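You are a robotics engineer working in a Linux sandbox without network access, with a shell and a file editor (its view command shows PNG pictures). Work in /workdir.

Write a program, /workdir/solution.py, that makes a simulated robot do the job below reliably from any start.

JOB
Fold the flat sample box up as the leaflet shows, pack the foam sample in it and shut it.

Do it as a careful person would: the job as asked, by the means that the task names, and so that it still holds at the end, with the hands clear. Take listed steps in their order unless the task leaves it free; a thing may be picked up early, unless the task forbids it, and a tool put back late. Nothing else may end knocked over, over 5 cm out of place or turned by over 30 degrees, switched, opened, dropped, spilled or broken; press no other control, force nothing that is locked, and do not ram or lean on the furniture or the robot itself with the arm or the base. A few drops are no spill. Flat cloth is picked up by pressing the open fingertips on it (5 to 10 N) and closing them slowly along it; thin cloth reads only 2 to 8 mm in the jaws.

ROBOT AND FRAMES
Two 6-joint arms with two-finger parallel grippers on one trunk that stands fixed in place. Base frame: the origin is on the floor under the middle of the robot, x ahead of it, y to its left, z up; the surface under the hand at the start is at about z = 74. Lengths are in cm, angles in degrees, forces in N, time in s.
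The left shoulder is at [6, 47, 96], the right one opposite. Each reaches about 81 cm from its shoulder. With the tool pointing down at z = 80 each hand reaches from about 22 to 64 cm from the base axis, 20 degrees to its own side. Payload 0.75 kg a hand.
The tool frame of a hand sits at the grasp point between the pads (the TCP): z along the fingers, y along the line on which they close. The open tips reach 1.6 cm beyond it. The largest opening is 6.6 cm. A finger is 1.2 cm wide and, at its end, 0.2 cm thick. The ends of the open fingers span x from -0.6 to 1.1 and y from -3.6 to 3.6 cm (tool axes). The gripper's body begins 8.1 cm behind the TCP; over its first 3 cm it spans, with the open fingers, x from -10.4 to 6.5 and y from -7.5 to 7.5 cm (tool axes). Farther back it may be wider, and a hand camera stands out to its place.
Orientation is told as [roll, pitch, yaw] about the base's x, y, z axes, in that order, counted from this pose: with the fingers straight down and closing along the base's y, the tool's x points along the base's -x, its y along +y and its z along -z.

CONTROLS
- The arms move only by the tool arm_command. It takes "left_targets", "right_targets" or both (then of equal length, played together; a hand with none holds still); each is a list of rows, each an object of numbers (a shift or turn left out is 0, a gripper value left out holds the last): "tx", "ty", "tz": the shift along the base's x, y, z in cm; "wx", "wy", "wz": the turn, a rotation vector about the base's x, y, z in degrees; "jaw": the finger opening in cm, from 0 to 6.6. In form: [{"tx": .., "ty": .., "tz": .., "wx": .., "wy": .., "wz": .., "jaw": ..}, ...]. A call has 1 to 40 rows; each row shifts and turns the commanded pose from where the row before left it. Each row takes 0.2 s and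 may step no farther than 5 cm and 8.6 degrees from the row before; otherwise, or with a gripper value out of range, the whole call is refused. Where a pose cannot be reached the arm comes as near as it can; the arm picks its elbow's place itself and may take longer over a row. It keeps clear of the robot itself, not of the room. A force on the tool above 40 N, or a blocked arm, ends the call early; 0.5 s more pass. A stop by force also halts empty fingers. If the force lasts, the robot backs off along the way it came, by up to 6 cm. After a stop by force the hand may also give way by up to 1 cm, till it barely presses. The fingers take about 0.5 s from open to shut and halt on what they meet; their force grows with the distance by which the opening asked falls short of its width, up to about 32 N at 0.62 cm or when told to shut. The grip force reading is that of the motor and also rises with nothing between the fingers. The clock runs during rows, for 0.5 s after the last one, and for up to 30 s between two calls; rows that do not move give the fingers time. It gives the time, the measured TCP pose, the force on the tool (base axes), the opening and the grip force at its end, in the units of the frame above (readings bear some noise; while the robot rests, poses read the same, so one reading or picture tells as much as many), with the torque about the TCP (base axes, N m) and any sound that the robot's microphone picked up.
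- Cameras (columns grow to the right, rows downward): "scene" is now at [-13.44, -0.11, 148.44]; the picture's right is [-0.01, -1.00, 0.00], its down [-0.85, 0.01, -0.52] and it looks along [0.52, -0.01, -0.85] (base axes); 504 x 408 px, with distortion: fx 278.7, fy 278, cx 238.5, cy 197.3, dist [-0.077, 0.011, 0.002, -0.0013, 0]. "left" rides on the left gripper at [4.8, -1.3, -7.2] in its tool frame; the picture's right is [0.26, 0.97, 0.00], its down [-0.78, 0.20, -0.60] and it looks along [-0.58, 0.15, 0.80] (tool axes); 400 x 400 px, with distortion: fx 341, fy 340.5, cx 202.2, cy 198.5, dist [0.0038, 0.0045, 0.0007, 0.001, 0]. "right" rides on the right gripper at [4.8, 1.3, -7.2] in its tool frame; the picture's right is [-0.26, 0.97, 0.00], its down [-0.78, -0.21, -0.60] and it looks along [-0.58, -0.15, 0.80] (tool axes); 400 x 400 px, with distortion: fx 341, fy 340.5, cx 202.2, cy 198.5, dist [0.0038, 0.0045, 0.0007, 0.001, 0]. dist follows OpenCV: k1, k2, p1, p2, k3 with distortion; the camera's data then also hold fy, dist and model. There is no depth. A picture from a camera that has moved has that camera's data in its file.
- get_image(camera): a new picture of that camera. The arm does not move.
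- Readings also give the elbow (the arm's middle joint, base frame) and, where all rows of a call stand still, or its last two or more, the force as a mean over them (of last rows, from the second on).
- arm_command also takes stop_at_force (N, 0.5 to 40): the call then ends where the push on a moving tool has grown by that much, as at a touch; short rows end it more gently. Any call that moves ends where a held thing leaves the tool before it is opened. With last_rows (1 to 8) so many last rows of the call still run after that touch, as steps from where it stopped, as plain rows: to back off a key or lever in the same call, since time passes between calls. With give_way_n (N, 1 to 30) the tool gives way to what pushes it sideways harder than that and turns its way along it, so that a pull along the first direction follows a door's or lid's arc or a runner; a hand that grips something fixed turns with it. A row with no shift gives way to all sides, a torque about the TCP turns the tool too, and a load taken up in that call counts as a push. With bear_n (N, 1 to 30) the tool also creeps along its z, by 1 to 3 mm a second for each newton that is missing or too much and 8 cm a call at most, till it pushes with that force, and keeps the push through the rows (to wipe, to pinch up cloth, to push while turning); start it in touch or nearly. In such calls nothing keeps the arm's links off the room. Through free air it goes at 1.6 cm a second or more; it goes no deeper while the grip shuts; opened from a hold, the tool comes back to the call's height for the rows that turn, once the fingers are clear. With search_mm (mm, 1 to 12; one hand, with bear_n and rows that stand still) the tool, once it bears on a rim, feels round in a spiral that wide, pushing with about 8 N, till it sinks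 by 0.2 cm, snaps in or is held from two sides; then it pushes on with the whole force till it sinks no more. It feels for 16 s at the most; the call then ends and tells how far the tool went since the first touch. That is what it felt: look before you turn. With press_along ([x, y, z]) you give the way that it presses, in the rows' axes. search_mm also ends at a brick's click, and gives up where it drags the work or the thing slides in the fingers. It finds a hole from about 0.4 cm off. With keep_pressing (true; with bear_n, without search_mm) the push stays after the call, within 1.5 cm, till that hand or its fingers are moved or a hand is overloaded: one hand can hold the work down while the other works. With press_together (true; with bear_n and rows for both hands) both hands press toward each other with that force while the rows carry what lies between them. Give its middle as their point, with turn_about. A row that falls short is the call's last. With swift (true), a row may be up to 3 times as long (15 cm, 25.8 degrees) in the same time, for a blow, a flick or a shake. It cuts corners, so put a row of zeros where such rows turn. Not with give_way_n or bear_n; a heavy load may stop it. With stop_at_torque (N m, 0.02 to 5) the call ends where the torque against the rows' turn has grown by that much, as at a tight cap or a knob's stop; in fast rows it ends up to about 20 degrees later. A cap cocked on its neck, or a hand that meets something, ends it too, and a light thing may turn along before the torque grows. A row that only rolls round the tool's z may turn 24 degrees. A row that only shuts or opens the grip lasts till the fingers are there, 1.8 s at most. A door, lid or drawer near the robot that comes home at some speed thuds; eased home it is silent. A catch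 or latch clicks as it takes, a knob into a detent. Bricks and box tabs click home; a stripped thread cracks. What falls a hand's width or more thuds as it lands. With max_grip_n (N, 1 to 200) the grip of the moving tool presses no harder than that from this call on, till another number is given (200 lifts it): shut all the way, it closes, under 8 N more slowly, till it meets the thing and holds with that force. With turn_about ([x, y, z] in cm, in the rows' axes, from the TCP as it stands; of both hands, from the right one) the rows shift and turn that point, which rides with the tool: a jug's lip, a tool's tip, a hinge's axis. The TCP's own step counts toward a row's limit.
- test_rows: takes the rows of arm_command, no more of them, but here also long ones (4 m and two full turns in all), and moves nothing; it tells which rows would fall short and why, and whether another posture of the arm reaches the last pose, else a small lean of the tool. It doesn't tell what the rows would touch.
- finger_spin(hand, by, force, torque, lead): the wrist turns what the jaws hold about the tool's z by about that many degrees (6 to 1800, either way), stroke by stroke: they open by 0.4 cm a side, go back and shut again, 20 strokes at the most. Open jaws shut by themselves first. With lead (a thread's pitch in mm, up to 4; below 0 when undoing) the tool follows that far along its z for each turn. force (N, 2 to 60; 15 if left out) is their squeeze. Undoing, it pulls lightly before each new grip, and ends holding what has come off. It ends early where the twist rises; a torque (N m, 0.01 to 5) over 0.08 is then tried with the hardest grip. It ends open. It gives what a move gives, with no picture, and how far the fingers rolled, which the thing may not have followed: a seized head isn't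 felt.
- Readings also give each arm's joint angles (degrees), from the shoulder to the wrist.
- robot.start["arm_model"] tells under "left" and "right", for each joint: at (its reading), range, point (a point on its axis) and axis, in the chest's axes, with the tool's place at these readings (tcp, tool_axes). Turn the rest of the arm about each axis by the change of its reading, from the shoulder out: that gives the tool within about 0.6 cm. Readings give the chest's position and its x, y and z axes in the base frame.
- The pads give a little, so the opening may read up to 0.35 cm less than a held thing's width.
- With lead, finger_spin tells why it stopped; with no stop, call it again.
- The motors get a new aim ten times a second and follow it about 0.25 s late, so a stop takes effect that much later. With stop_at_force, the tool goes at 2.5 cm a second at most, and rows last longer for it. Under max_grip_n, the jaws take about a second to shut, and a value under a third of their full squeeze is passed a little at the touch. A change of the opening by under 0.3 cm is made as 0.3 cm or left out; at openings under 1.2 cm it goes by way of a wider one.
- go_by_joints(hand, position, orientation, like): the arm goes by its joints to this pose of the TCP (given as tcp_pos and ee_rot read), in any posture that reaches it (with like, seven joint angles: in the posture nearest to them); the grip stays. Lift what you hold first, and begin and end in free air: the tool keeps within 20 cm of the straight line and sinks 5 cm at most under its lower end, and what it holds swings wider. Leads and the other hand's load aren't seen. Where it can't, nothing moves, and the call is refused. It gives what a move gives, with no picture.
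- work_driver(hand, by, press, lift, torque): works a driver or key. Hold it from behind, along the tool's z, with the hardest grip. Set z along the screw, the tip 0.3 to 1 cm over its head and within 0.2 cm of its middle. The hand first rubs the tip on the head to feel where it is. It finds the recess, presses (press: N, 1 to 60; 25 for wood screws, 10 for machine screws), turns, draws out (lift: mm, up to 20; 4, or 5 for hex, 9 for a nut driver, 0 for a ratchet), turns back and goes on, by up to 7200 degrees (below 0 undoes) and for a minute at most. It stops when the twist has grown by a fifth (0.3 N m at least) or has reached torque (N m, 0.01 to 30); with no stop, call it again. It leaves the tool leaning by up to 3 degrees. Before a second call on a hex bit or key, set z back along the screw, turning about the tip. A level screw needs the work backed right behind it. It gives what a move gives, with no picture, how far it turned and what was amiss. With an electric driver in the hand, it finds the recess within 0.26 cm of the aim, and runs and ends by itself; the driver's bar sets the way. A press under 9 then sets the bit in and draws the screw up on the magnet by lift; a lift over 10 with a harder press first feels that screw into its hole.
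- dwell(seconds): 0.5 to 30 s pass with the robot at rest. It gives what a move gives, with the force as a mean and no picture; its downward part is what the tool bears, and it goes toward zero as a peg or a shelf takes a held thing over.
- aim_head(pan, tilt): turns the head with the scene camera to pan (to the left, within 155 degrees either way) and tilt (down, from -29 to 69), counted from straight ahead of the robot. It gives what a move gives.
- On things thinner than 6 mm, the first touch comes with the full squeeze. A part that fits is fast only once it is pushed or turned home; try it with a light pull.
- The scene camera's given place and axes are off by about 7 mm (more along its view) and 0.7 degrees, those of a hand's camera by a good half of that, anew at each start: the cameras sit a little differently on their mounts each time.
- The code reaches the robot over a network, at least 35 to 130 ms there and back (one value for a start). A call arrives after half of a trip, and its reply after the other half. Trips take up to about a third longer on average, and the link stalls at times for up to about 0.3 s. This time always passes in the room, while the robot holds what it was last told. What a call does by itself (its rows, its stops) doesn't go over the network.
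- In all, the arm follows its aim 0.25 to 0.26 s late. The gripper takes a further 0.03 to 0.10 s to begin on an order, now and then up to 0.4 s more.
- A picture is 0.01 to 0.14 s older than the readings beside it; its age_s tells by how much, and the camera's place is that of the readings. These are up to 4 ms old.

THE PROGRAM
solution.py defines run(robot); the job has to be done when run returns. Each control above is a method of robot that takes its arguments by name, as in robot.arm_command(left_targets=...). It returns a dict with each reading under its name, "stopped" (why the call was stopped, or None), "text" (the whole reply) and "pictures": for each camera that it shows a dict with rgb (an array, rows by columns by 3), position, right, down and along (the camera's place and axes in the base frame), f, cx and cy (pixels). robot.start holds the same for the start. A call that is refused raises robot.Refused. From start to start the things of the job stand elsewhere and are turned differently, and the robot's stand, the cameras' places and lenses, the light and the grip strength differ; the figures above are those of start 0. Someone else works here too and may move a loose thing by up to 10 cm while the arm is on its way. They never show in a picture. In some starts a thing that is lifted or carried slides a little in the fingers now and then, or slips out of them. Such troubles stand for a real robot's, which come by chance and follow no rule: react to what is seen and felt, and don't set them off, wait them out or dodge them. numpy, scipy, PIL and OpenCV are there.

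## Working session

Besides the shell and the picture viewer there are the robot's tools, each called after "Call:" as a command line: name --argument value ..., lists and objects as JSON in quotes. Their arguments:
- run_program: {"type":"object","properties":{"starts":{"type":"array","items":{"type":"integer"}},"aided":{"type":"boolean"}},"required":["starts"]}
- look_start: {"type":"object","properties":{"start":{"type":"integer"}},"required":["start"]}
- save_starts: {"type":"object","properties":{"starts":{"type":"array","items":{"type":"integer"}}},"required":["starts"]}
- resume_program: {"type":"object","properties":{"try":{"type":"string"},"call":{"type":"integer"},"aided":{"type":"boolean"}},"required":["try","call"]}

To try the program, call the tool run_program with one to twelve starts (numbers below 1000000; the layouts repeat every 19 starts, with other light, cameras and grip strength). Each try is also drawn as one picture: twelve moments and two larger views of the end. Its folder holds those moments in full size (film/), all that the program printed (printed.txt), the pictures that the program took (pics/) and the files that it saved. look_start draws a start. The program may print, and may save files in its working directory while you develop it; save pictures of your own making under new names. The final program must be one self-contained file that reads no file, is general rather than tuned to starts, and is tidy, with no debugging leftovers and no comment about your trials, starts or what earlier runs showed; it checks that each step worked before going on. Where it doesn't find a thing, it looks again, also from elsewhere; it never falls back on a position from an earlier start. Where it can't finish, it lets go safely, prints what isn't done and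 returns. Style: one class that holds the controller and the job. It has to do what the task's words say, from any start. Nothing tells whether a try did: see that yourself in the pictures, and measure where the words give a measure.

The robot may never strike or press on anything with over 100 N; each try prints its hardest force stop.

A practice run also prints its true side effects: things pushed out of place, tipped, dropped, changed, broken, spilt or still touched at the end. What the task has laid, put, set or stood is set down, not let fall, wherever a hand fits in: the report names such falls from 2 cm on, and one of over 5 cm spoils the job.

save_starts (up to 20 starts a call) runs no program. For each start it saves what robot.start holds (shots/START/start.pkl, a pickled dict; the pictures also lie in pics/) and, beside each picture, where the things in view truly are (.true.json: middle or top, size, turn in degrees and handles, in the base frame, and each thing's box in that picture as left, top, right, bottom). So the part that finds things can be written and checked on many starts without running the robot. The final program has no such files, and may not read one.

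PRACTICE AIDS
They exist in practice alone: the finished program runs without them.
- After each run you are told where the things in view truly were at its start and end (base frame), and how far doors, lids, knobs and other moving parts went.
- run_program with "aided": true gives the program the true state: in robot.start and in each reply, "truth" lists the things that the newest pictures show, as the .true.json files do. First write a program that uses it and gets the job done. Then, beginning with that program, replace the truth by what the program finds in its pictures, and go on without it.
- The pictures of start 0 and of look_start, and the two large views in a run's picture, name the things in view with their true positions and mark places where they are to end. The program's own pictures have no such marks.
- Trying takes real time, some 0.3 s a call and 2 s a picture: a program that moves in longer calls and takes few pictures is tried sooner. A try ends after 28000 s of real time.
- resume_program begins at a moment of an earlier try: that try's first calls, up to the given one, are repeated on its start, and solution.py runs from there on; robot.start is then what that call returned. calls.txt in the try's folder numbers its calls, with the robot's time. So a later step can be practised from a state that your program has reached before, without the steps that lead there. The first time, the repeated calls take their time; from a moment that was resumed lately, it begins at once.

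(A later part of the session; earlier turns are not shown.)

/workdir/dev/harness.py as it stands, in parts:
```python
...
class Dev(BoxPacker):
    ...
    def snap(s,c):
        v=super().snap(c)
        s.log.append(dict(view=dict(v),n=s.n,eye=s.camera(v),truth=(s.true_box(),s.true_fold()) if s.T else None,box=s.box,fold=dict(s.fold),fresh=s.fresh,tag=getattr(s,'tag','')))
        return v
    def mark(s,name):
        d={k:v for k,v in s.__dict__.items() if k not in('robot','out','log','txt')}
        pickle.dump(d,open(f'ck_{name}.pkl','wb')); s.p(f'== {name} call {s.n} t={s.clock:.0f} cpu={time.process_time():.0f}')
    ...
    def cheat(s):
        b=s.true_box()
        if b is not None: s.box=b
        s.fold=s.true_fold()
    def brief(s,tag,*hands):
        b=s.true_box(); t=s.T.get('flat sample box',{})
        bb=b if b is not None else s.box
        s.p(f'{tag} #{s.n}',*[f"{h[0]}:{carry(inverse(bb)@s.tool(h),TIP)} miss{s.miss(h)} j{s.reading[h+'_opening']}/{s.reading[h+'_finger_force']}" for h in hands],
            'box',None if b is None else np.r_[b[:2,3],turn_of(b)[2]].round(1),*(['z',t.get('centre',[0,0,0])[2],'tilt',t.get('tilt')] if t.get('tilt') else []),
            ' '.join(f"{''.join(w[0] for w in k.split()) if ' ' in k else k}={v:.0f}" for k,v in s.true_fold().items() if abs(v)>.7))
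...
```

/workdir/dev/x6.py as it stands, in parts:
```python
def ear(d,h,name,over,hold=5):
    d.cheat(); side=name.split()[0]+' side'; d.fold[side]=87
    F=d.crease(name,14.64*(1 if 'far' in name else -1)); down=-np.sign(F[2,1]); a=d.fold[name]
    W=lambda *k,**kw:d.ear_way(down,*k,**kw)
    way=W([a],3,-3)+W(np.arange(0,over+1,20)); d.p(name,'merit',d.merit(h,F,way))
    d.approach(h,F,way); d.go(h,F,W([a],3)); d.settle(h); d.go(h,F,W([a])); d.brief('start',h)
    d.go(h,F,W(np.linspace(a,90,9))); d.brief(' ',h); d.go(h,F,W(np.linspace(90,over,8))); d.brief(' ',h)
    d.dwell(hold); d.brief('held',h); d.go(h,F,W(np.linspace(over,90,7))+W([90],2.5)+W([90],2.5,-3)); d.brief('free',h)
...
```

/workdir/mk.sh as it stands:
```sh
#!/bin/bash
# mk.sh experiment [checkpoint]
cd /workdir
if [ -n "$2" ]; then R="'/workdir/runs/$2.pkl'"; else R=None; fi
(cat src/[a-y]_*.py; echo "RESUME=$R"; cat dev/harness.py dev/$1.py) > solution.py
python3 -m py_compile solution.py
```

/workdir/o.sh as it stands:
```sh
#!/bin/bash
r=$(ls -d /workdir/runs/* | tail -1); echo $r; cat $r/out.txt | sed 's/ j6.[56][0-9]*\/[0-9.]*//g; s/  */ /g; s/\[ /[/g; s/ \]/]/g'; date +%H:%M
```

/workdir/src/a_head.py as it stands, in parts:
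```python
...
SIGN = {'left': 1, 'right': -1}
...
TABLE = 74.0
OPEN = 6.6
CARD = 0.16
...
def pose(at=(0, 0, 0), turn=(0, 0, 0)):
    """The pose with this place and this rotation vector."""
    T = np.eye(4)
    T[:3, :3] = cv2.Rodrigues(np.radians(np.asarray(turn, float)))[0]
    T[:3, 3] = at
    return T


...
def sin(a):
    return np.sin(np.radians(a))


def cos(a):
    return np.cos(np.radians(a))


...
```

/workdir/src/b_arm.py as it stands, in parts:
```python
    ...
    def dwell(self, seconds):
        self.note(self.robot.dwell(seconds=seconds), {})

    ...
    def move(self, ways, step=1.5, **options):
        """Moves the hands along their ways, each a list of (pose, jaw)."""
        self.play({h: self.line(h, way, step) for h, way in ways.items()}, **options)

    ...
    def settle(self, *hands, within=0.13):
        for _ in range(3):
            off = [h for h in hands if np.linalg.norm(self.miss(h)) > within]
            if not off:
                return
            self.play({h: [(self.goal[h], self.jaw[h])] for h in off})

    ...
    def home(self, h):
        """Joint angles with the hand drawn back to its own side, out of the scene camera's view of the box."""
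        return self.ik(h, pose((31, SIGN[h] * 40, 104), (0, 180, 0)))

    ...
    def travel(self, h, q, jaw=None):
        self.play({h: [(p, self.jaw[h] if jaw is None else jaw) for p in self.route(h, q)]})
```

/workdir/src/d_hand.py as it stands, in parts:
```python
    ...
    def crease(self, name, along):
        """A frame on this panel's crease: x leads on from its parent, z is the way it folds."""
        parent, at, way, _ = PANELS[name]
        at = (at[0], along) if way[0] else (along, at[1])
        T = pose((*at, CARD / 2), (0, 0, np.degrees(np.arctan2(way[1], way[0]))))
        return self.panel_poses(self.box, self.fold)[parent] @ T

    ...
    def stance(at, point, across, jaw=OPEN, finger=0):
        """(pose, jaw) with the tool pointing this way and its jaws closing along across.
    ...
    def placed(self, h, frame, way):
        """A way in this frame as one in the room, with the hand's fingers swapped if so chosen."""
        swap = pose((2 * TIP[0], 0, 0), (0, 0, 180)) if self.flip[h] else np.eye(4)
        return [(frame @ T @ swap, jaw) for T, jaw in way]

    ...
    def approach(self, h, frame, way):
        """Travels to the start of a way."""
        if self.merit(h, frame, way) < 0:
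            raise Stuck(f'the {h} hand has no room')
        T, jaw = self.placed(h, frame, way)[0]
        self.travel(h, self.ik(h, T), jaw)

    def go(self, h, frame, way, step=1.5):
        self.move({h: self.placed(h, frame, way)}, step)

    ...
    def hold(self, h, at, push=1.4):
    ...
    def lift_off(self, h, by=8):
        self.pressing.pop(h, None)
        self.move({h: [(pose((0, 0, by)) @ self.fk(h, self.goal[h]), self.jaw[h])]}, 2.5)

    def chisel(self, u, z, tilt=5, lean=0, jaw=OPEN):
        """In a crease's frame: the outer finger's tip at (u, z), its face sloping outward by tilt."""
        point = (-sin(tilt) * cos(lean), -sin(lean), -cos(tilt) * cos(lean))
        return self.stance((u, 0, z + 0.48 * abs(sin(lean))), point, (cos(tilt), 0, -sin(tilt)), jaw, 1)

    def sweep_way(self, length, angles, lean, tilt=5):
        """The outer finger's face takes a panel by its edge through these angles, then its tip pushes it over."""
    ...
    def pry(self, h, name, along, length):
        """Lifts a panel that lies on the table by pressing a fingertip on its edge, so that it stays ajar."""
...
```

Call:
resume_program --try "025_start4" --call 208 --aided true

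```text
start 4: the program ran to its end; ended at 474 s after 23 calls; force stops 1, the hardest at 40 N; side effects: sample box is still touched; sample box inner is still touched; picture: runs/028_start4/film.png
truly, at the start (base frame, cm): flat sample box middle [36.2, 4.1, 74.1], turned 10.0 degrees; foam sample middle [36.8, -24.4, 75.7], turned 47.0 degrees; flat sample box inside top [36.2, 4.3, 74.2], turned 10.0 degrees; flat sample box inner wall middle [39.2, -12.8, 74.1], turned to -0.0 degrees (shut 90.0, open 0.0); flat sample box left front ear middle [26.2, -9.5, 74.1], turned to -0.0 degrees (shut 90.0, open 0.0); flat sample box wall top middle [38.7, -10.0, 74.1], turned to -0.0 degrees (shut 90.0, open 0.0); flat sample box front wall middle [38.2, -7.3, 74.1], turned to -0.0 degrees (shut 90.0, open 0.0); flat sample box back wall middle [34.1, 15.5, 74.1], turned to -0.0 degrees (shut 90.0, open 0.0); flat sample box left back ear middle [22.2, 13.3, 74.1], turned to 0.0 degrees (shut 90.0, open 0.0); flat sample box lid middle [32.1, 26.5, 74.1], turned to 0.0 degrees (shut 90.0, open 0.0); flat sample box right back ear middle [46.1, 17.6, 74.1], turned to 0.0 degrees (shut 90.0, open 0.0); flat sample box left side middle [24.2, 2.0, 74.1], turned to 0.0 degrees (shut 90.0, open 0.0); flat sample box left lid wing middle [20.9, 24.9, 74.1], turned to 0.0 degrees (shut 90.0, open 0.0); flat sample box right side middle [48.2, 6.3, 74.1], turned to 0.0 degrees (shut 90.0, open 0.0); flat sample box right front ear middle [50.2, -5.2, 74.1], turned to -0.0 degrees (shut 90.0, open 0.0); flat sample box right lid wing middle [43.2, 28.9, 74.1], turned to 0.0 degrees (shut 90.0, open 0.0)
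truly, at the end (base frame, cm): flat sample box middle [36.9, 2.1, 74.1], turned 0.0 degrees; foam sample middle [47.0, -30.9, 75.7], turned 1.0 degrees; flat sample box inside top [36.9, 2.2, 74.2], turned 0.0 degrees; flat sample box wall top middle [36.9, -6.1, 79.5], turned to 26.7 degrees (shut 90.0, open 0.0); flat sample box inner wall middle [36.9, -3.5, 80.0], turned to 48.9 degrees (shut 90.0, open 0.0); flat sample box front wall middle [36.9, -6.6, 76.7], turned to 96.8 degrees (shut 90.0, open 0.0); flat sample box right front ear middle [44.6, -5.1, 77.1], turned to 121.2 degrees (shut 90.0, open 0.0); flat sample box back wall middle [36.9, 13.6, 74.1], turned to 0.1 degrees (shut 90.0, open 0.0); flat sample box left back ear middle [29.5, 10.6, 77.2], turned to 93.1 degrees (shut 90.0, open 0.0); flat sample box left side middle [26.8, 2.1, 76.7], turned to 78.3 degrees (shut 90.0, open 0.0); flat sample box right side middle [47.0, 2.1, 76.7], turned to 78.3 degrees (shut 90.0, open 0.0); flat sample box lid middle [36.9, 24.8, 74.1], turned to -0.1 degrees (shut 90.0, open 0.0); flat sample box left lid wing middle [25.5, 25.2, 74.1], turned to 0.1 degrees (shut 90.0, open 0.0); flat sample box right lid wing middle [48.2, 25.3, 74.1], turned to 0.1 degrees (shut 90.0, open 0.0); flat sample box lid flap middle [36.8, 35.6, 74.1], turned to 0.0 degrees (shut 90.0, open 0.0); leaflet for the sample box middle [70.5, 5.5, 87.3], turned -93.0 degrees
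truly, parts that move: flat sample box inner wall turns from 90 (shut) to 0 (open) degrees: -0 at the start, -0 to 53.9 on the way, 48.9 at the end; flat sample box left front ear turns from 90 (shut) to 0 (open) degrees: -0 at the start, -0 to 126.3 on the way, 121.2 at the end; flat sample box wall top turns from 90 (shut) to 0 (open) degrees: -0 at the start, -0.4 to 26.7 on the way, 26.7 at the end; flat sample box front wall turns from 90 (shut) to 0 (open) degrees: -0 at the start, -0 to 98.4 on the way, 96.8 at the end; flat sample box back wall turns from 90 (shut) to 0 (open) degrees: -0 at the start, -0 to 0.1 on the way, 0.1 at the end; flat sample box left back ear turns from 90 (shut) to 0 (open) degrees: 0 at the start, 0 to 93.1 on the way, 93.1 at the end; flat sample box lid turns from 90 (shut) to 0 (open) degrees: 0 at the start, -0.1 to 0 on the way, -0.1 at the end; flat sample box right back ear turns from 90 (shut) to 0 (open) degrees: 0 at the start, 0 to 0 on the way, 0 at the end
EXC
```

```bash
cd /workdir; ./o.sh | sed 's/ box \[[^]]*\]//; s/ [nf]be=[0-9]*//g'
```

```text
/workdir/runs/028_start4
under #214 r:[-0.19 -16.45 3.01] miss[0.14 -0.01 0.25] inner=18 fs=84 ffe=83 ns=85 nfe=82
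0 #215 r:[0.01 -16.2 4.02] miss[-0.06 0.06 -0.27] front=3 top=1 inner=19 fs=84 ffe=83 ns=85 nfe=82
1 #216 r:[-0.21 -15.46 5.96] miss[0.16 0.01 -0.02] front=10 top=4 inner=25 fs=84 ffe=83 ns=85 nfe=82
2 #217 r:[-0.27 -14.48 7.53] miss[0.22 0.16 0.21] front=17 top=7 inner=32 fs=84 ffe=83 ns=85 nfe=82
3 #218 r:[-0.11 -12.22 9.62] miss[0.04 0.01 0.04] front=34 top=10 inner=37 fs=84 ffe=83 ns=85 nfe=82
4 #219 r:[-0.15 -9.99 10.42] miss[0.08 0.2 0.35] front=52 top=10 inner=36 fs=84 ffe=83 ns=84 nfe=83
5 #220 r:[-0.26 -7.28 11.03] miss[0.18 0.01 0.08] front=74 top=8 inner=32 fs=82 ffe=87 ns=83 nfe=87
6 #221 r:[-0.13 -4.75 10.62] miss[0.04 -0.06 0.07] front=91 top=9 inner=34 fs=82 ffe=96 ns=83 nfe=97
back #222 r:[-0.18 -18.85 5.32] miss[0.08 0.23 0.24] j5.4/0.0 front=43 top=1 inner=20 fs=82 ffe=88 ns=83 nfe=90
== half call 222 t=461 cpu=1
0 #223 r:[-0.3 -15.6 5.76] miss[0.2 -0.02 -0.11] j5.4/0.1 front=51 top=2 inner=20 fs=82 ffe=88 ns=83 nfe=90
1 #224 r:[-0.07 -12.41 6.48] miss[-0.03 -0.01 0.11] j5.4/0.1 front=72 top=2 inner=21 fs=82 ffe=88 ns=83 nfe=90
2 #225 r:[-0.26 -10.21 6.36] miss[0.17 0.16 0.12] j5.4/0.1 front=86 top=3 inner=23 fs=82 ffe=89 ns=83 nfe=90
3 #226 r:[-0.13 -8.6 5.83] miss[0.04 0.17 0.16] j5.36/0.0 front=92 top=8 inner=32 fs=82 ffe=106 ns=83 nfe=107
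4 #227 r:[-0.03 -7.63 5.69] miss[-0.07 -0.03 -0.17] j5.4/0.0 front=95 top=11 inner=38 fs=81 ffe=120 ns=81 nfe=120
5 #228 r:[-0.08 -7.21 5.43] miss[-0.02 -0.24 -0.37] j5.09/0.1 front=98 top=13 inner=43 fs=77 ffe=126 ns=78 nfe=126
6 #229 r:[-0.09 -7.22 5.14] miss[-0.02 -0.13 -0.57] j4.52/1.1 front=97 top=19 inner=54 fs=77 ffe=117 ns=77 nfe=118
7 #230 r:[-0.02 -7.13 5.35] miss[-0.08 -0.25 -1.29] j4.1/0.1 front=97 top=25 inner=50 fs=78 ffe=120 ns=78 nfe=120
Traceback (most recent call last):
 File "solution.py", line 798, in run
 try: main(d)
 ~~~~^^^
 File "solution.py", line 821, in main
 for k,w in enumerate(w2+w3): d.go(h,F,[w],.7); d.brief(f'{k}',h); snd(d)
 ~~~~^^^^^^^^^^^^
 File "solution.py", line 684, in go
 self.move({h: self.placed(h, frame, way)}, step)
 ~~~~~~~~~^^^^^^^^^^^^^^^^^^^^^^^^^^^^^^^^^^^^^^^
 File "solution.py", line 276, in move
 self.play({h: self.line(h, way, step) for h, way in ways.items()}, **options)
 ~~~~~~~~~^^^^^^^^^^^^^^^^^^^^^^^^^^^^^^^^^^^^^^^^^^^^^^^^^^^^^^^^^^^^^^^^^^^^
 File "solution.py", line 245, in play
 raise Stuck(f'a move ended early: {trouble}')
<run_path>.Stuck: a move ended early: stopped in row 3 (right hand): the force on the tool passed its limit at 40 N (the readings are from after the stop); the commanded pose is now the measured one

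end 231 473.7
20:19
```

```bash
cd /workdir; cat > dev/x8.py <<'E'
def e(a): return np.array([cos(a),sin(a)])
def spot(a,f,r=3.7): return 5.25*e(a)+.5*e(a+f*.3)+r*e(a+f)+CARD/2*e(a+f-90)
def snd(d):
    l=[l for l in d.reading['text'].split('\n') if 'sound' in l or 'hear' in l or 'click' in l]
    if l: d.p(l)
def main(d):
    h='right'; d.cheat(); F=d.crease('front',0)
    def upper(p,t,j): return d.chisel(*(p+j*e(-t)),t,0,j)
    def both(f,a,r):
        p=spot(a,f,r); v=p-3.5*e(a)-(CARD/2,0)
        return upper(p,max(0,np.degrees(np.arctan2(v[1],-v[0]))),np.hypot(v[0],max(v[1],0)))
    w2=[upper(spot(a,f,r),52,5.6) for a,f,r in ((35,20,4.2),(43,21,4.2),(55,40,4.2),(68,56,4.1))]
    w3=[both(f,a,r) for f,a,r in ((65,80,4),(80,83,3.7),(95,85,3.4),(110,86,3.2),(125,86,3.1),(140,87,3.1),(155,88,3.2),(168,90,3.3),(178,90,3.3))]
    for k,w in enumerate(w2+w3): d.go(h,F,[w],.7); d.brief(f'{k}',h); snd(d)
    d.mark('down')
    d.go(h,F,[(w3[-1][0],0)]); d.brief('shut',h); snd(d)
    d.go(h,F,[(w3[-1][0],2)]); d.brief('open',h); d.lift_off(h); d.brief('off',h); d.snap(h); d.travel(h,d.home(h)); d.snap('scene'); d.brief('front',h); d.mark('front')
E
./mk.sh x8 028_start4/ck_half
```

```text
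(no output)
```

Call:
resume_program --try "028_start4" --call 222 --aided true

```text
start 4: the program ran to its end; ended at 473 s after 9 calls; force stops 1, the hardest at 40 N; side effects: sample box is still touched; sample box front is still touched; sample box inner is still touched; picture: runs/029_start4/film.png
truly, at the start (base frame, cm): flat sample box middle [36.2, 4.1, 74.1], turned 10.0 degrees; foam sample middle [36.8, -24.4, 75.7], turned 47.0 degrees; flat sample box inside top [36.2, 4.3, 74.2], turned 10.0 degrees; flat sample box inner wall middle [39.2, -12.8, 74.1], turned to -0.0 degrees (shut 90.0, open 0.0); flat sample box left front ear middle [26.2, -9.5, 74.1], turned to -0.0 degrees (shut 90.0, open 0.0); flat sample box wall top middle [38.7, -10.0, 74.1], turned to -0.0 degrees (shut 90.0, open 0.0); flat sample box front wall middle [38.2, -7.3, 74.1], turned to -0.0 degrees (shut 90.0, open 0.0); flat sample box back wall middle [34.1, 15.5, 74.1], turned to -0.0 degrees (shut 90.0, open 0.0); flat sample box left back ear middle [22.2, 13.3, 74.1], turned to 0.0 degrees (shut 90.0, open 0.0); flat sample box lid middle [32.1, 26.5, 74.1], turned to 0.0 degrees (shut 90.0, open 0.0); flat sample box right back ear middle [46.1, 17.6, 74.1], turned to 0.0 degrees (shut 90.0, open 0.0); flat sample box left side middle [24.2, 2.0, 74.1], turned to 0.0 degrees (shut 90.0, open 0.0); flat sample box left lid wing middle [20.9, 24.9, 74.1], turned to 0.0 degrees (shut 90.0, open 0.0); flat sample box right side middle [48.2, 6.3, 74.1], turned to 0.0 degrees (shut 90.0, open 0.0); flat sample box right front ear middle [50.2, -5.2, 74.1], turned to -0.0 degrees (shut 90.0, open 0.0); flat sample box right lid wing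 middle [43.2, 28.9, 74.1], turned to 0.0 degrees (shut 90.0, open 0.0)
truly, at the end (base frame, cm): flat sample box middle [36.9, 2.1, 74.1], turned 0.0 degrees; foam sample middle [47.0, -30.9, 75.7], turned 1.0 degrees; flat sample box inside top [36.9, 2.2, 74.2], turned 0.0 degrees; flat sample box wall top middle [36.9, -6.4, 79.5], turned to 19.7 degrees (shut 90.0, open 0.0); flat sample box inner wall middle [36.9, -3.8, 80.0], turned to 60.7 degrees (shut 90.0, open 0.0); flat sample box front wall middle [36.9, -6.7, 76.7], turned to 94.4 degrees (shut 90.0, open 0.0); flat sample box right front ear middle [44.3, -5.5, 77.1], turned to 113.4 degrees (shut 90.0, open 0.0); flat sample box back wall middle [36.9, 13.6, 74.1], turned to 0.1 degrees (shut 90.0, open 0.0); flat sample box left back ear middle [29.5, 10.6, 77.1], turned to 93.1 degrees (shut 90.0, open 0.0); flat sample box left side middle [26.8, 2.0, 76.7], turned to 79.7 degrees (shut 90.0, open 0.0); flat sample box right side middle [47.0, 2.1, 76.7], turned to 79.7 degrees (shut 90.0, open 0.0); flat sample box lid middle [36.8, 24.8, 74.1], turned to -0.1 degrees (shut 90.0, open 0.0); flat sample box left lid wing middle [25.5, 25.2, 74.1], turned to 0.1 degrees (shut 90.0, open 0.0); flat sample box right lid wing middle [48.2, 25.2, 74.1], turned to 0.1 degrees (shut 90.0, open 0.0); flat sample box lid flap middle [36.8, 35.6, 74.1], turned to 0.0 degrees (shut 90.0, open 0.0); leaflet for the sample box middle [70.5, 5.5, 87.3], turned -93.0 degrees
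truly, parts that move: flat sample box inner wall turns from 90 (shut) to 0 (open) degrees: -0 at the start, -0 to 60.8 on the way, 60.7 at the end; flat sample box left front ear turns from 90 (shut) to 0 (open) degrees: -0 at the start, -0 to 123.8 on the way, 113.7 at the end; flat sample box wall top turns from 90 (shut) to 0 (open) degrees: -0 at the start, -0.4 to 19.8 on the way, 19.7 at the end; flat sample box front wall turns from 90 (shut) to 0 (open) degrees: -0 at the start, -0 to 96.3 on the way, 94.4 at the end; flat sample box back wall turns from 90 (shut) to 0 (open) degrees: -0 at the start, -0 to 0.1 on the way, 0.1 at the end; flat sample box left back ear turns from 90 (shut) to 0 (open) degrees: 0 at the start, 0 to 93.1 on the way, 93.1 at the end; flat sample box lid turns from 90 (shut) to 0 (open) degrees: 0 at the start, -0.1 to 0 on the way, -0.1 at the end; flat sample box right back ear turns from 90 (shut) to 0 (open) degrees: 0 at the start, 0 to 0 on the way, 0 at the end
EXC
```

```bash
cd /workdir; ./o.sh | sed 's/ box \[[^]]*\]//; s/ [nf]be=[0-9]*//g'
```

```text
/workdir/runs/029_start4
0 #223 r:[-0.12 -17.84 4.59] miss[0.12 -0.09 0.02] j5.7/0.1 front=43 top=1 inner=20 fs=82 ffe=88 ns=83 nfe=90
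1 #224 r:[0.21 -16.75 5.8] miss[-0.21 -0.1 -0.23] j5.7/0.0 front=45 top=1 inner=20 fs=82 ffe=88 ns=83 nfe=90
2 #225 r:[-0.11 -13.84 6.84] miss[0.11 0.14 -0.01] j5.66/0.0 front=64 top=2 inner=20 fs=82 ffe=88 ns=83 nfe=90
3 #226 r:[-0.17 -10.64 6.32] miss[0.17 0.08 0.37] j5.66/0.0 front=84 top=3 inner=22 fs=82 ffe=88 ns=83 nfe=90
4 #227 r:[0.08 -8.37 5.83] miss[-0.07 0.18 -0.01] j5.66/0.0 front=92 top=8 inner=33 fs=82 ffe=102 ns=83 nfe=103
5 #228 r:[0.03 -7.64 5.75] miss[-0.03 -0.15 -0.51] j4.9/0.0 front=96 top=12 inner=40 fs=80 ffe=123 ns=80 nfe=124
6 #229 r:[0.01 -7.56 4.97] miss[-0.01 -0.11 -0.26] j4.26/1.1 front=95 top=17 inner=61 fs=79 ffe=112 ns=79 nfe=113
7 #230 r:[0.05 -7.38 5.32] miss[-0.06 -0.34 -1.06] j3.57/0.0 front=95 top=20 inner=59 fs=79 ffe=113 ns=79 nfe=113
Traceback (most recent call last):
 File "solution.py", line 798, in run
 try: main(d)
 ~~~~^^^
 File "solution.py", line 816, in main
 for k,w in enumerate(w2+w3): d.go(h,F,[w],.7); d.brief(f'{k}',h); snd(d)
 ~~~~^^^^^^^^^^^^
 File "solution.py", line 684, in go
 self.move({h: self.placed(h, frame, way)}, step)
 ~~~~~~~~~^^^^^^^^^^^^^^^^^^^^^^^^^^^^^^^^^^^^^^^
 File "solution.py", line 276, in move
 self.play({h: self.line(h, way, step) for h, way in ways.items()}, **options)
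 ~~~~~~~~~^^^^^^^^^^^^^^^^^^^^^^^^^^^^^^^^^^^^^^^^^^^^^^^^^^^^^^^^^^^^^^^^^^^^
 File "solution.py", line 245, in play
 raise Stuck(f'a move ended early: {trouble}')
<run_path>.Stuck: a move ended early: stopped in row 2 (right hand): the force on the tool passed its limit at 40 N (the readings are from after the stop); the commanded pose is now the measured one

end 231 472.9
20:22
```

```bash
cd /workdir; python3 - <<'E'
s=open('dev/x8.py').read()
a=s.index("    w2=["); b=s.index("    for k,w in")
s=s[:a]+"""    w2=[upper(spot(a,f,r),55,6.2) for a,f,r in ((35,20,4.3),(43,21,4.3),(60,23,4.3),(78,26,4.3),(81,38,4.25),(81,52,4.2))]
    w3=[both(f,a,r) for f,a,r in ((66,81,4.1),(80,81,4.0),(95,83,3.8),(110,85,3.6),(125,86,3.5),(140,87,3.4),(155,88,3.4),(168,90,3.4),(178,90,3.4))]
"""+s[b:]
open('dev/x8.py','w').write(s)
E
./mk.sh x8 028_start4/ck_half
```

```text
(no output)
```

Call:
resume_program --try "028_start4" --call 222 --aided true

```text
start 4: the program ran to its end; ended at 474 s after 11 calls; force stops 1, the hardest at 40 N; side effects: sample box is still touched; sample box inner is still touched; picture: runs/030_start4/film.png
truly, at the start (base frame, cm): flat sample box middle [36.2, 4.1, 74.1], turned 10.0 degrees; foam sample middle [36.8, -24.4, 75.7], turned 47.0 degrees; flat sample box inside top [36.2, 4.3, 74.2], turned 10.0 degrees; flat sample box inner wall middle [39.2, -12.8, 74.1], turned to -0.0 degrees (shut 90.0, open 0.0); flat sample box left front ear middle [26.2, -9.5, 74.1], turned to -0.0 degrees (shut 90.0, open 0.0); flat sample box wall top middle [38.7, -10.0, 74.1], turned to -0.0 degrees (shut 90.0, open 0.0); flat sample box front wall middle [38.2, -7.3, 74.1], turned to -0.0 degrees (shut 90.0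, open 0.0); flat sample box back wall middle [34.1, 15.5, 74.1], turned to -0.0 degrees (shut 90.0, open 0.0); flat sample box left back ear middle [22.2, 13.3, 74.1], turned to 0.0 degrees (shut 90.0, open 0.0); flat sample box lid middle [32.1, 26.5, 74.1], turned to 0.0 degrees (shut 90.0, open 0.0); flat sample box right back ear middle [46.1, 17.6, 74.1], turned to 0.0 degrees (shut 90.0, open 0.0); flat sample box left side middle [24.2, 2.0, 74.1], turned to 0.0 degrees (shut 90.0, open 0.0); flat sample box left lid wing middle [20.9, 24.9, 74.1], turned to 0.0 degrees (shut 90.0, open 0.0); flat sample box right side middle [48.2, 6.3, 74.1], turned to 0.0 degrees (shut 90.0, open 0.0); flat sample box right front ear middle [50.2, -5.2, 74.1], turned to -0.0 degrees (shut 90.0, open 0.0); flat sample box right lid wing middle [43.2, 28.9, 74.1], turned to 0.0 degrees (shut 90.0, open 0.0)
truly, at the end (base frame, cm): flat sample box middle [37.0, 2.1, 74.1], turned 0.0 degrees; foam sample middle [47.0, -30.9, 75.7], turned 1.0 degrees; flat sample box inside top [37.0, 2.2, 74.2], turned 0.0 degrees; flat sample box wall top middle [37.0, -6.4, 79.5], turned to 22.1 degrees (shut 90.0, open 0.0); flat sample box inner wall middle [37.0, -3.8, 79.8], turned to 62.3 degrees (shut 90.0, open 0.0); flat sample box front wall middle [37.0, -6.7, 76.7], turned to 93.3 degrees (shut 90.0, open 0.0); flat sample box back wall middle [36.9, 13.7, 74.1], turned to 0.1 degrees (shut 90.0, open 0.0); flat sample box left back ear middle [29.7, 10.7, 77.1], turned to 93.1 degrees (shut 90.0, open 0.0); flat sample box left side middle [27.0, 2.1, 76.7], turned to 81.2 degrees (shut 90.0, open 0.0); flat sample box right side middle [47.0, 2.2, 76.7], turned to 81.2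 degrees (shut 90.0, open 0.0); flat sample box lid middle [36.8, 24.9, 74.1], turned to -0.1 degrees (shut 90.0, open 0.0); flat sample box left lid wing middle [25.5, 25.2, 74.1], turned to 0.1 degrees (shut 90.0, open 0.0); flat sample box right lid wing middle [48.2, 25.3, 74.1], turned to 0.1 degrees (shut 90.0, open 0.0); flat sample box lid flap middle [36.8, 35.7, 74.1], turned to 0.0 degrees (shut 90.0, open 0.0); leaflet for the sample box middle [70.5, 5.5, 87.3], turned -93.0 degrees
truly, parts that move: flat sample box inner wall turns from 90 (shut) to 0 (open) degrees: -0 at the start, -0 to 65.7 on the way, 62.3 at the end; flat sample box left front ear turns from 90 (shut) to 0 (open) degrees: -0 at the start, -0 to -0 on the way, -0 at the end; flat sample box wall top turns from 90 (shut) to 0 (open) degrees: -0 at the start, -0 to 22.1 on the way, 22.1 at the end; flat sample box front wall turns from 90 (shut) to 0 (open) degrees: -0 at the start, -0 to 95.4 on the way, 93.3 at the end; flat sample box back wall turns from 90 (shut) to 0 (open) degrees: -0 at the start, -0 to 0.1 on the way, 0.1 at the end; flat sample box left back ear turns from 90 (shut) to 0 (open) degrees: 0 at the start, 0 to 93.1 on the way, 93.1 at the end; flat sample box lid turns from 90 (shut) to 0 (open) degrees: 0 at the start, -0.1 to 0 on the way, -0.1 at the end; flat sample box right back ear turns from 90 (shut) to 0 (open) degrees: 0 at the start, 0 to 85.3 on the way, 85.3 at the end
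EXC
```

```bash
cd /workdir; ./o.sh | sed 's/ box \[[^]]*\]//; s/ [nf]be=[0-9]*//g'
```

```text
/workdir/runs/030_start4
0 #223 r:[0.11 -18.08 4.31] miss[-0.11 0.04 0.04] j6.23/0.1 front=43 top=1 inner=20 fs=82 ffe=88 ns=83 nfe=90
1 #224 r:[0.08 -16.75 5.64] miss[-0.08 -0.2 -0.31] j6.23/0.0 front=46 top=1 inner=20 fs=82 ffe=88 ns=83 nfe=90
2 #225 r:[-0.11 -14.3 6.77] miss[0.12 0.05 0.04] j6.23/0.0 front=62 top=1 inner=20 fs=82 ffe=88 ns=83 nfe=90
3 #226 r:[-0.06 -11.02 7.25] miss[0.06 0.03 0.11] j6.23/0.0 front=79 top=3 inner=23 fs=82 ffe=88 ns=83 nfe=90
4 #227 r:[0.07 -9.64 6.89] miss[-0.07 0. 0.09] j6.23/0.1 front=86 top=4 inner=25 fs=82 ffe=88 ns=83 nfe=90
5 #228 r:[0.02 -8.85 6.41] miss[-0.02 0.06 -0.06] j6.23/0.6 front=88 top=7 inner=32 fs=82 ffe=88 ns=83 nfe=90
6 #229 r:[-0.03 -8.13 5.88] miss[0.03 0.1 -0.08] j5.59/0.3 front=91 top=10 inner=37 fs=82 ffe=88 ns=83 nfe=90
7 #230 r:[-0.14 -7.68 5.52] miss[0.14 -0.15 -0.19] j5.28/0.0 front=95 top=13 inner=43 fs=80 ffe=88 ns=80 nfe=90
8 #231 r:[-0.14 -7.64 4.82] miss[0.14 0. -0.06] j4.52/0.3 front=93 top=16 inner=66 fs=80 ffe=88 ns=80 nfe=90
9 #232 r:[-0.06 -7.45 5.22] miss[0.06 -0.16 -0.98] j3.84/0.0 front=94 top=20 inner=63 fs=81 ffe=88 ns=81 nfe=90
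Traceback (most recent call last):
 File "solution.py", line 798, in run
 try: main(d)
 ~~~~^^^
 File "solution.py", line 816, in main
 for k,w in enumerate(w2+w3): d.go(h,F,[w],.7); d.brief(f'{k}',h); snd(d)
 ~~~~^^^^^^^^^^^^
 File "solution.py", line 684, in go
 self.move({h: self.placed(h, frame, way)}, step)
 ~~~~~~~~~^^^^^^^^^^^^^^^^^^^^^^^^^^^^^^^^^^^^^^^
 File "solution.py", line 276, in move
 self.play({h: self.line(h, way, step) for h, way in ways.items()}, **options)
 ~~~~~~~~~^^^^^^^^^^^^^^^^^^^^^^^^^^^^^^^^^^^^^^^^^^^^^^^^^^^^^^^^^^^^^^^^^^^^
 File "solution.py", line 245, in play
 raise Stuck(f'a move ended early: {trouble}')
<run_path>.Stuck: a move ended early: stopped in row 3 (right hand): the force on the tool passed its limit at 40 N (the readings are from after the stop); the commanded pose is now the measured one

end 233 474.3
20:24
```

```bash
cd /workdir; python3 - <<'E'
a=open('dev/x6.py').read(); a=a[:a.index('def main')]
b=open('dev/x8.py').read(); b=b[:b.index('def main')]
open('dev/lib.py','w').write(a+b+'''
def foam(d,F,P,h='right'):
    G=lambda z,j:d.stance((0,0,z),np.array([0,0,-1.]),(0,1,0),j)
    d.approach(h,F,[G(7,OPEN),G(1,OPEN)]); d.go(h,F,[G(4,OPEN)]); d.settle(h); d.go(h,F,[G(.6,OPEN),G(.6,4),G(8,4)]); d.brief('up',h)
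    d.go(h,P,[G(8,4),G(.8,4)]); d.settle(h); d.go(h,P,[G(.8,OPEN),G(9,OPEN)]); d.foam=P
def over(d,h,name,y,top,hold):
    L=5.16; lean=20*SIGN[h]*(1 if 'far' in name else -1); d.cheat(); F=d.crease(name,y)
    way=[d.chisel(3,8,0,lean)]+d.sweep_way(L,(70,90,110,130,150,top),lean)
    d.approach(h,F,way); d.go(h,F,way[1:],.8); d.brief('over',h); d.dwell(hold); d.brief('held',h)
    d.go(h,F,d.sweep_way(L,(150,130,110,80,60),lean)+[d.chisel(3,8,0,lean)],1.5); d.brief('free',h)
''')
E
sed -i 's/cat dev\/harness.py dev\/$1.py/cat dev\/harness.py dev\/lib.py dev\/$1.py/' mk.sh
cat > dev/x9.py <<'E'
def main(d):
    foam(d,d.G@pose((36.8,-24.4,TABLE),(0,0,47)),pose((47,-32,TABLE)))
    over(d,'right','near side',-4,163,3); d.travel('right',d.home('right'))
    d.lift_off('left'); d.travel('left',d.home('left')); d.snap('scene'); d.cheat(); d.hold('right',(0,-4))
    over(d,'left','far side',4,168,1); d.travel('left',d.home('left')); d.snap('scene'); d.brief('sides'); d.mark('sides')
    ear(d,'left','near back ear',160,2); ear(d,'left','far back ear',165,1)
    d.travel('left',d.home('left')); d.lift_off('right'); d.travel('right',d.home('right')); d.snap('scene'); d.cheat()
    d.hold('left',(0,1))
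    ear(d,'right','near front ear',155,2); ear(d,'right','far front ear',160,1)
    d.travel('right',d.home('right')); d.snap('scene'); d.cheat(); d.brief('ears'); d.mark('ears')
    h='right'; d.approach(h,d.crease('inner',0),[d.chisel(5.85,6),d.chisel(5.85,0)]); d.pry(h,'inner',0,5.05); d.snap('scene'); d.brief('pried',h); d.mark('pried')
E
./mk.sh x9 023_start4/ck_C
```

```text
(no output)
```

Call:
resume_program --try "023_start4" --call 120 --aided true

```text
start 4: the program ran to its end; ended at 253 s after 3 calls; force stops 0; side effects: sample box is still touched; picture: runs/031_start4/film.png
truly, at the start (base frame, cm): flat sample box middle [36.2, 4.1, 74.1], turned 10.0 degrees; foam sample middle [36.8, -24.4, 75.7], turned 47.0 degrees; flat sample box inside top [36.2, 4.3, 74.2], turned 10.0 degrees; flat sample box inner wall middle [39.2, -12.8, 74.1], turned to -0.0 degrees (shut 90.0, open 0.0); flat sample box left front ear middle [26.2, -9.5, 74.1], turned to -0.0 degrees (shut 90.0, open 0.0); flat sample box wall top middle [38.7, -10.0, 74.1], turned to -0.0 degrees (shut 90.0, open 0.0); flat sample box front wall middle [38.2, -7.3, 74.1], turned to -0.0 degrees (shut 90.0, open 0.0); flat sample box back wall middle [34.1, 15.5, 74.1], turned to -0.0 degrees (shut 90.0, open 0.0); flat sample box left back ear middle [22.2, 13.3, 74.1], turned to 0.0 degrees (shut 90.0, open 0.0); flat sample box lid middle [32.1, 26.5, 74.1], turned to 0.0 degrees (shut 90.0, open 0.0); flat sample box right back ear middle [46.1, 17.6, 74.1], turned to 0.0 degrees (shut 90.0, open 0.0); flat sample box left side middle [24.2, 2.0, 74.1], turned to 0.0 degrees (shut 90.0, open 0.0); flat sample box left lid wing middle [20.9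, 24.9, 74.1], turned to 0.0 degrees (shut 90.0, open 0.0); flat sample box right side middle [48.2, 6.3, 74.1], turned to 0.0 degrees (shut 90.0, open 0.0); flat sample box right front ear middle [50.2, -5.2, 74.1], turned to -0.0 degrees (shut 90.0, open 0.0); flat sample box right lid wing middle [43.2, 28.9, 74.1], turned to 0.0 degrees (shut 90.0, open 0.0)
truly, at the end (base frame, cm): flat sample box middle [36.9, 2.2, 74.1], turned 1.0 degrees; foam sample middle [36.3, -23.8, 75.7], turned 47.0 degrees; flat sample box inside top [36.9, 2.4, 74.2], turned 1.0 degrees; flat sample box back wall middle [36.6, 13.8, 74.1], turned to 0.1 degrees (shut 90.0, open 0.0); flat sample box inner wall middle [37.2, -15.0, 74.1], turned to -0.0 degrees (shut 90.0, open 0.0); flat sample box left back ear middle [26.5, 13.5, 76.6], turned to -5.7 degrees (shut 90.0, open 0.0); flat sample box left side middle [27.0, 2.0, 76.7], turned to 84.8 degrees (shut 90.0, open 0.0); flat sample box right side middle [46.8, 2.4, 76.7], turned to 83.5 degrees (shut 90.0, open 0.0); flat sample box wall top middle [37.1, -12.2, 74.1], turned to 0.0 degrees (shut 90.0, open 0.0); flat sample box front wall middle [37.1, -9.3, 74.1], turned to 0.1 degrees (shut 90.0, open 0.0); flat sample box lid middle [36.4, 25.0, 74.1], turned to -0.0 degrees (shut 90.0, open 0.0); flat sample box left front ear middle [27.0, -9.6, 76.6], turned to -5.8 degrees (shut 90.0, open 0.0); flat sample box right front ear middle [47.0, -9.2, 76.7], turned to -0.6 degrees (shut 90.0, open 0.0); flat sample box left lid wing middle [25.1, 25.2, 74.1], turned to 0.1 degrees (shut 90.0, open 0.0); flat sample box right lid wing middle [47.7, 25.6, 74.1], turned to 0.4 degrees (shut 90.0, open 0.0); flat sample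 box lid flap middle [36.2, 35.8, 74.1], turned to 0.0 degrees (shut 90.0, open 0.0)
truly, parts that move: flat sample box inner wall turns from 90 (shut) to 0 (open) degrees: -0 at the start, -0 to -0 on the way, -0 at the end; flat sample box left front ear turns from 90 (shut) to 0 (open) degrees: -0 at the start, -5.8 to -0 on the way, -5.8 at the end; flat sample box wall top turns from 90 (shut) to 0 (open) degrees: -0 at the start, -0 to -0 on the way, 0 at the end; flat sample box front wall turns from 90 (shut) to 0 (open) degrees: -0 at the start, -0 to 0.3 on the way, 0.1 at the end; flat sample box back wall turns from 90 (shut) to 0 (open) degrees: -0 at the start, -0.2 to 0.3 on the way, 0.1 at the end; flat sample box left back ear turns from 90 (shut) to 0 (open) degrees: 0 at the start, -5.7 to 0 on the way, -5.7 at the end; flat sample box lid turns from 90 (shut) to 0 (open) degrees: 0 at the start, -0.1 to 0.1 on the way, -0 at the end; flat sample box right back ear turns from 90 (shut) to 0 (open) degrees: 0 at the start, 0 to 0 on the way, 0 at the end
EXC
```

```bash
cd /workdir; ./o.sh | sed 's/ box \[[^]]*\]//' | grep -v "^ #"
```

```text
/workdir/runs/031_start4
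Traceback (most recent call last):
 File "solution.py", line 798, in run
 try: main(d)
 ~~~~^^^
 File "solution.py", line 833, in main
 foam(d,d.G@pose((36.8,-24.4,TABLE),(0,0,47)),pose((47,-32,TABLE)))
 ~~~~^^^^^^^^^^^^^^^^^^^^^^^^^^^^^^^^^^^^^^^^^^^^^^^^^^^^^^^^^^^^^^
 File "solution.py", line 825, in foam
 d.approach(h,F,[G(7,OPEN),G(1,OPEN)]); d.go(h,F,[G(4,OPEN)]); d.settle(h); d.go(h,F,[G(.6,OPEN),G(.6,4),G(8,4)]); d.brief('up',h)
 ~~~~^^^^^^^^^^^^^^^^^^^^^^^^^^^^^^^^^
 File "solution.py", line 684, in go
 self.move({h: self.placed(h, frame, way)}, step)
 ~~~~~~~~~^^^^^^^^^^^^^^^^^^^^^^^^^^^^^^^^^^^^^^^
 File "solution.py", line 276, in move
 self.play({h: self.line(h, way, step) for h, way in ways.items()}, **options)
 ~~~~~~~~~^^^^^^^^^^^^^^^^^^^^^^^^^^^^^^^^^^^^^^^^^^^^^^^^^^^^^^^^^^^^^^^^^^^^
 File "solution.py", line 245, in play
 raise Stuck(f'a move ended early: {trouble}')
<run_path>.Stuck: a move ended early: stopped in row 7 (right hand): the held thing left the tool; the commanded pose is now the measured one

end 123 252.5
20:26
```

```bash
cd /workdir; grep -v "^left\|^chest\|^head\|elbow\|joint" runs/031_start4/texts.txt | tail -n 9 | cut -c1-220; sed -i 's/d.go(h,F,\[G(.6,OPEN),G(.6,4),G(8,4)\]);/d.go(h,F,[G(.6,OPEN)],1); d.brief("at",h); d.go(h,F,[G(.6,4)]); d.brief("shut",h); d.go(h,F,[G(8,4)]);/' dev/lib.py; ./mk.sh x9 023_start4/ck_C
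```

```text
right_finger_force: 0.0
123 arm_command clock: 252.5
right_tcp_pos: [37.02, -23.32, 79.17]
right_ee_rot: [-2.7, -3.5, 51.8]
right_force: [0.8, 0.4, -0.6]
right_moment: [0.07, 0.0, -0.01]
right_opening: 3.95
right_finger_force: 0.1
stopped in row 7 (right hand): the held thing left the tool; the commanded pose is now the measured one
```

Call:
resume_program --try "023_start4" --call 120 --aided true

```text
start 4: the program ran to its end; ended at 253 s after 4 calls; force stops 0; side effects: sample box is still touched; sample corner is still touched; picture: runs/032_start4/film.png
truly, at the start (base frame, cm): flat sample box middle [36.2, 4.1, 74.1], turned 10.0 degrees; foam sample middle [36.8, -24.4, 75.7], turned 47.0 degrees; flat sample box inside top [36.2, 4.3, 74.2], turned 10.0 degrees; flat sample box inner wall middle [39.2, -12.8, 74.1], turned to -0.0 degrees (shut 90.0, open 0.0); flat sample box left front ear middle [26.2, -9.5, 74.1], turned to -0.0 degrees (shut 90.0, open 0.0); flat sample box wall top middle [38.7, -10.0, 74.1], turned to -0.0 degrees (shut 90.0, open 0.0); flat sample box front wall middle [38.2, -7.3, 74.1], turned to -0.0 degrees (shut 90.0, open 0.0); flat sample box back wall middle [34.1, 15.5, 74.1], turned to -0.0 degrees (shut 90.0, open 0.0); flat sample box left back ear middle [22.2, 13.3, 74.1], turned to 0.0 degrees (shut 90.0, open 0.0); flat sample box lid middle [32.1, 26.5, 74.1], turned to 0.0 degrees (shut 90.0, open 0.0); flat sample box right back ear middle [46.1, 17.6, 74.1], turned to 0.0 degrees (shut 90.0, open 0.0); flat sample box left side middle [24.2, 2.0, 74.1], turned to 0.0 degrees (shut 90.0, open 0.0); flat sample box left lid wing middle [20.9, 24.9, 74.1], turned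 to 0.0 degrees (shut 90.0, open 0.0); flat sample box right side middle [48.2, 6.3, 74.1], turned to 0.0 degrees (shut 90.0, open 0.0); flat sample box right front ear middle [50.2, -5.2, 74.1], turned to -0.0 degrees (shut 90.0, open 0.0); flat sample box right lid wing middle [43.2, 28.9, 74.1], turned to 0.0 degrees (shut 90.0, open 0.0)
truly, at the end (base frame, cm): flat sample box middle [36.9, 2.2, 74.1], turned 1.0 degrees; foam sample middle [36.8, -24.1, 75.7], turned 46.0 degrees; flat sample box inside top [36.9, 2.3, 74.2], turned 1.0 degrees; flat sample box back wall middle [36.6, 13.8, 74.1], turned to 0.1 degrees (shut 90.0, open 0.0); flat sample box inner wall middle [37.2, -15.0, 74.1], turned to -0.0 degrees (shut 90.0, open 0.0); flat sample box left back ear middle [26.5, 13.5, 76.6], turned to -5.7 degrees (shut 90.0, open 0.0); flat sample box wall top middle [37.1, -12.2, 74.1], turned to 0.0 degrees (shut 90.0, open 0.0); flat sample box left side middle [27.0, 2.0, 76.7], turned to 84.8 degrees (shut 90.0, open 0.0); flat sample box right side middle [46.8, 2.4, 76.7], turned to 83.5 degrees (shut 90.0, open 0.0); flat sample box front wall middle [37.1, -9.3, 74.1], turned to 0.1 degrees (shut 90.0, open 0.0); flat sample box lid middle [36.4, 25.0, 74.1], turned to -0.0 degrees (shut 90.0, open 0.0); flat sample box left front ear middle [27.0, -9.6, 76.6], turned to -5.8 degrees (shut 90.0, open 0.0); flat sample box right front ear middle [47.0, -9.2, 76.7], turned to -0.6 degrees (shut 90.0, open 0.0); flat sample box left lid wing middle [25.1, 25.2, 74.1], turned to 0.1 degrees (shut 90.0, open 0.0); flat sample box right lid wing middle [47.7, 25.6, 74.1], turned to 0.4 degrees (shut 90.0, open 0.0); flat sample box lid flap middle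 [36.2, 35.8, 74.1], turned to 0.0 degrees (shut 90.0, open 0.0)
truly, parts that move: flat sample box inner wall turns from 90 (shut) to 0 (open) degrees: -0 at the start, -0 to -0 on the way, -0 at the end; flat sample box left front ear turns from 90 (shut) to 0 (open) degrees: -0 at the start, -5.8 to -0 on the way, -5.8 at the end; flat sample box wall top turns from 90 (shut) to 0 (open) degrees: -0 at the start, -0 to -0 on the way, 0 at the end; flat sample box front wall turns from 90 (shut) to 0 (open) degrees: -0 at the start, -0 to 0.1 on the way, 0.1 at the end; flat sample box back wall turns from 90 (shut) to 0 (open) degrees: -0 at the start, -0 to 0.1 on the way, 0.1 at the end; flat sample box left back ear turns from 90 (shut) to 0 (open) degrees: 0 at the start, -5.7 to 0 on the way, -5.7 at the end; flat sample box lid turns from 90 (shut) to 0 (open) degrees: 0 at the start, -0.1 to 0 on the way, -0 at the end; flat sample box right back ear turns from 90 (shut) to 0 (open) degrees: 0 at the start, 0 to 0 on the way, 0 at the end
EXC
```

```bash
cd /workdir; ./o.sh | sed 's/ box \[[^]]*\]//' | grep -v "^ #"
```

```text
/workdir/runs/032_start4
at #123 r:[-0.44 -26.85 0.52] miss[-0.09 0.07 0.08] fs=84 ns=85 nfe=-6 nbe=-6
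Traceback (most recent call last):
 File "solution.py", line 798, in run
 try: main(d)
 ~~~~^^^
 File "solution.py", line 833, in main
 foam(d,d.G@pose((36.8,-24.4,TABLE),(0,0,47)),pose((47,-32,TABLE)))
 ~~~~^^^^^^^^^^^^^^^^^^^^^^^^^^^^^^^^^^^^^^^^^^^^^^^^^^^^^^^^^^^^^^
 File "solution.py", line 825, in foam
 d.approach(h,F,[G(7,OPEN),G(1,OPEN)]); d.go(h,F,[G(4,OPEN)]); d.settle(h); d.go(h,F,[G(.6,OPEN)],1); d.brief("at",h); d.go(h,F,[G(.6,4)]); d.brief("shut",h); d.go(h,F,[G(8,4)]); d.brief('up',h)
 ~~~~^^^^^^^^^^^^^^^
 File "solution.py", line 684, in go
 self.move({h: self.placed(h, frame, way)}, step)
 ~~~~~~~~~^^^^^^^^^^^^^^^^^^^^^^^^^^^^^^^^^^^^^^^
 File "solution.py", line 276, in move
 self.play({h: self.line(h, way, step) for h, way in ways.items()}, **options)
 ~~~~~~~~~^^^^^^^^^^^^^^^^^^^^^^^^^^^^^^^^^^^^^^^^^^^^^^^^^^^^^^^^^^^^^^^^^^^^
 File "solution.py", line 245, in play
 raise Stuck(f'a move ended early: {trouble}')
<run_path>.Stuck: a move ended early: stopped in row 1 (right hand): the held thing left the tool; the commanded pose is now the measured one

end 124 252.8
20:28
```

```bash
cd /workdir; grep -v "^left\|^chest\|^head\|elbow\|joint" runs/032_start4/texts.txt | tail -n 16 | cut -c1-220; python3 - <<'E'
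s=open('/workdir/dev/lib.py').read()
s=s.replace('d.go(h,F,[G(.6,4)]); d.brief("shut",h); d.go(h,F,[G(8,4)]);','d.move({h:d.placed(h,F,[G(.6,0)])},max_grip_n=4); d.brief("shut",h); d.go(h,F,[G(8,0)]);')
s=s.replace('d.go(h,P,[G(8,4),G(.8,4)]); d.settle(h); d.go(h,P,[G(.8,OPEN),G(9,OPEN)])','d.go(h,P,[G(8,0),G(.8,0)]); d.settle(h); d.brief("set",h); d.move({h:d.placed(h,P,[G(.8,OPEN)])},max_grip_n=200); d.go(h,P,[G(9,OPEN)])')
open('/workdir/dev/lib.py','w').write(s)
E
./mk.sh x9 023_start4/ck_C
```

```text
right_finger_force: 0.0
123 arm_command clock: 251.0
right_tcp_pos: [36.82, -23.31, 75.95]
right_ee_rot: [-2.4, -2.7, 51.8]
right_force: [3.0, 0.7, 3.7]
right_moment: [-0.14, 0.19, -0.02]
right_opening: 6.57
right_finger_force: 0.0
124 arm_command clock: 252.8
right_tcp_pos: [36.8, -23.08, 76.33]
right_ee_rot: [-2.2, -3.8, 51.7]
right_force: [1.6, 0.0, 0.8]
right_moment: [0.14, -0.04, -0.04]
right_opening: 4.07
right_finger_force: 3.5
stopped in row 1 (right hand): the held thing left the tool; the commanded pose is now the measured one
```

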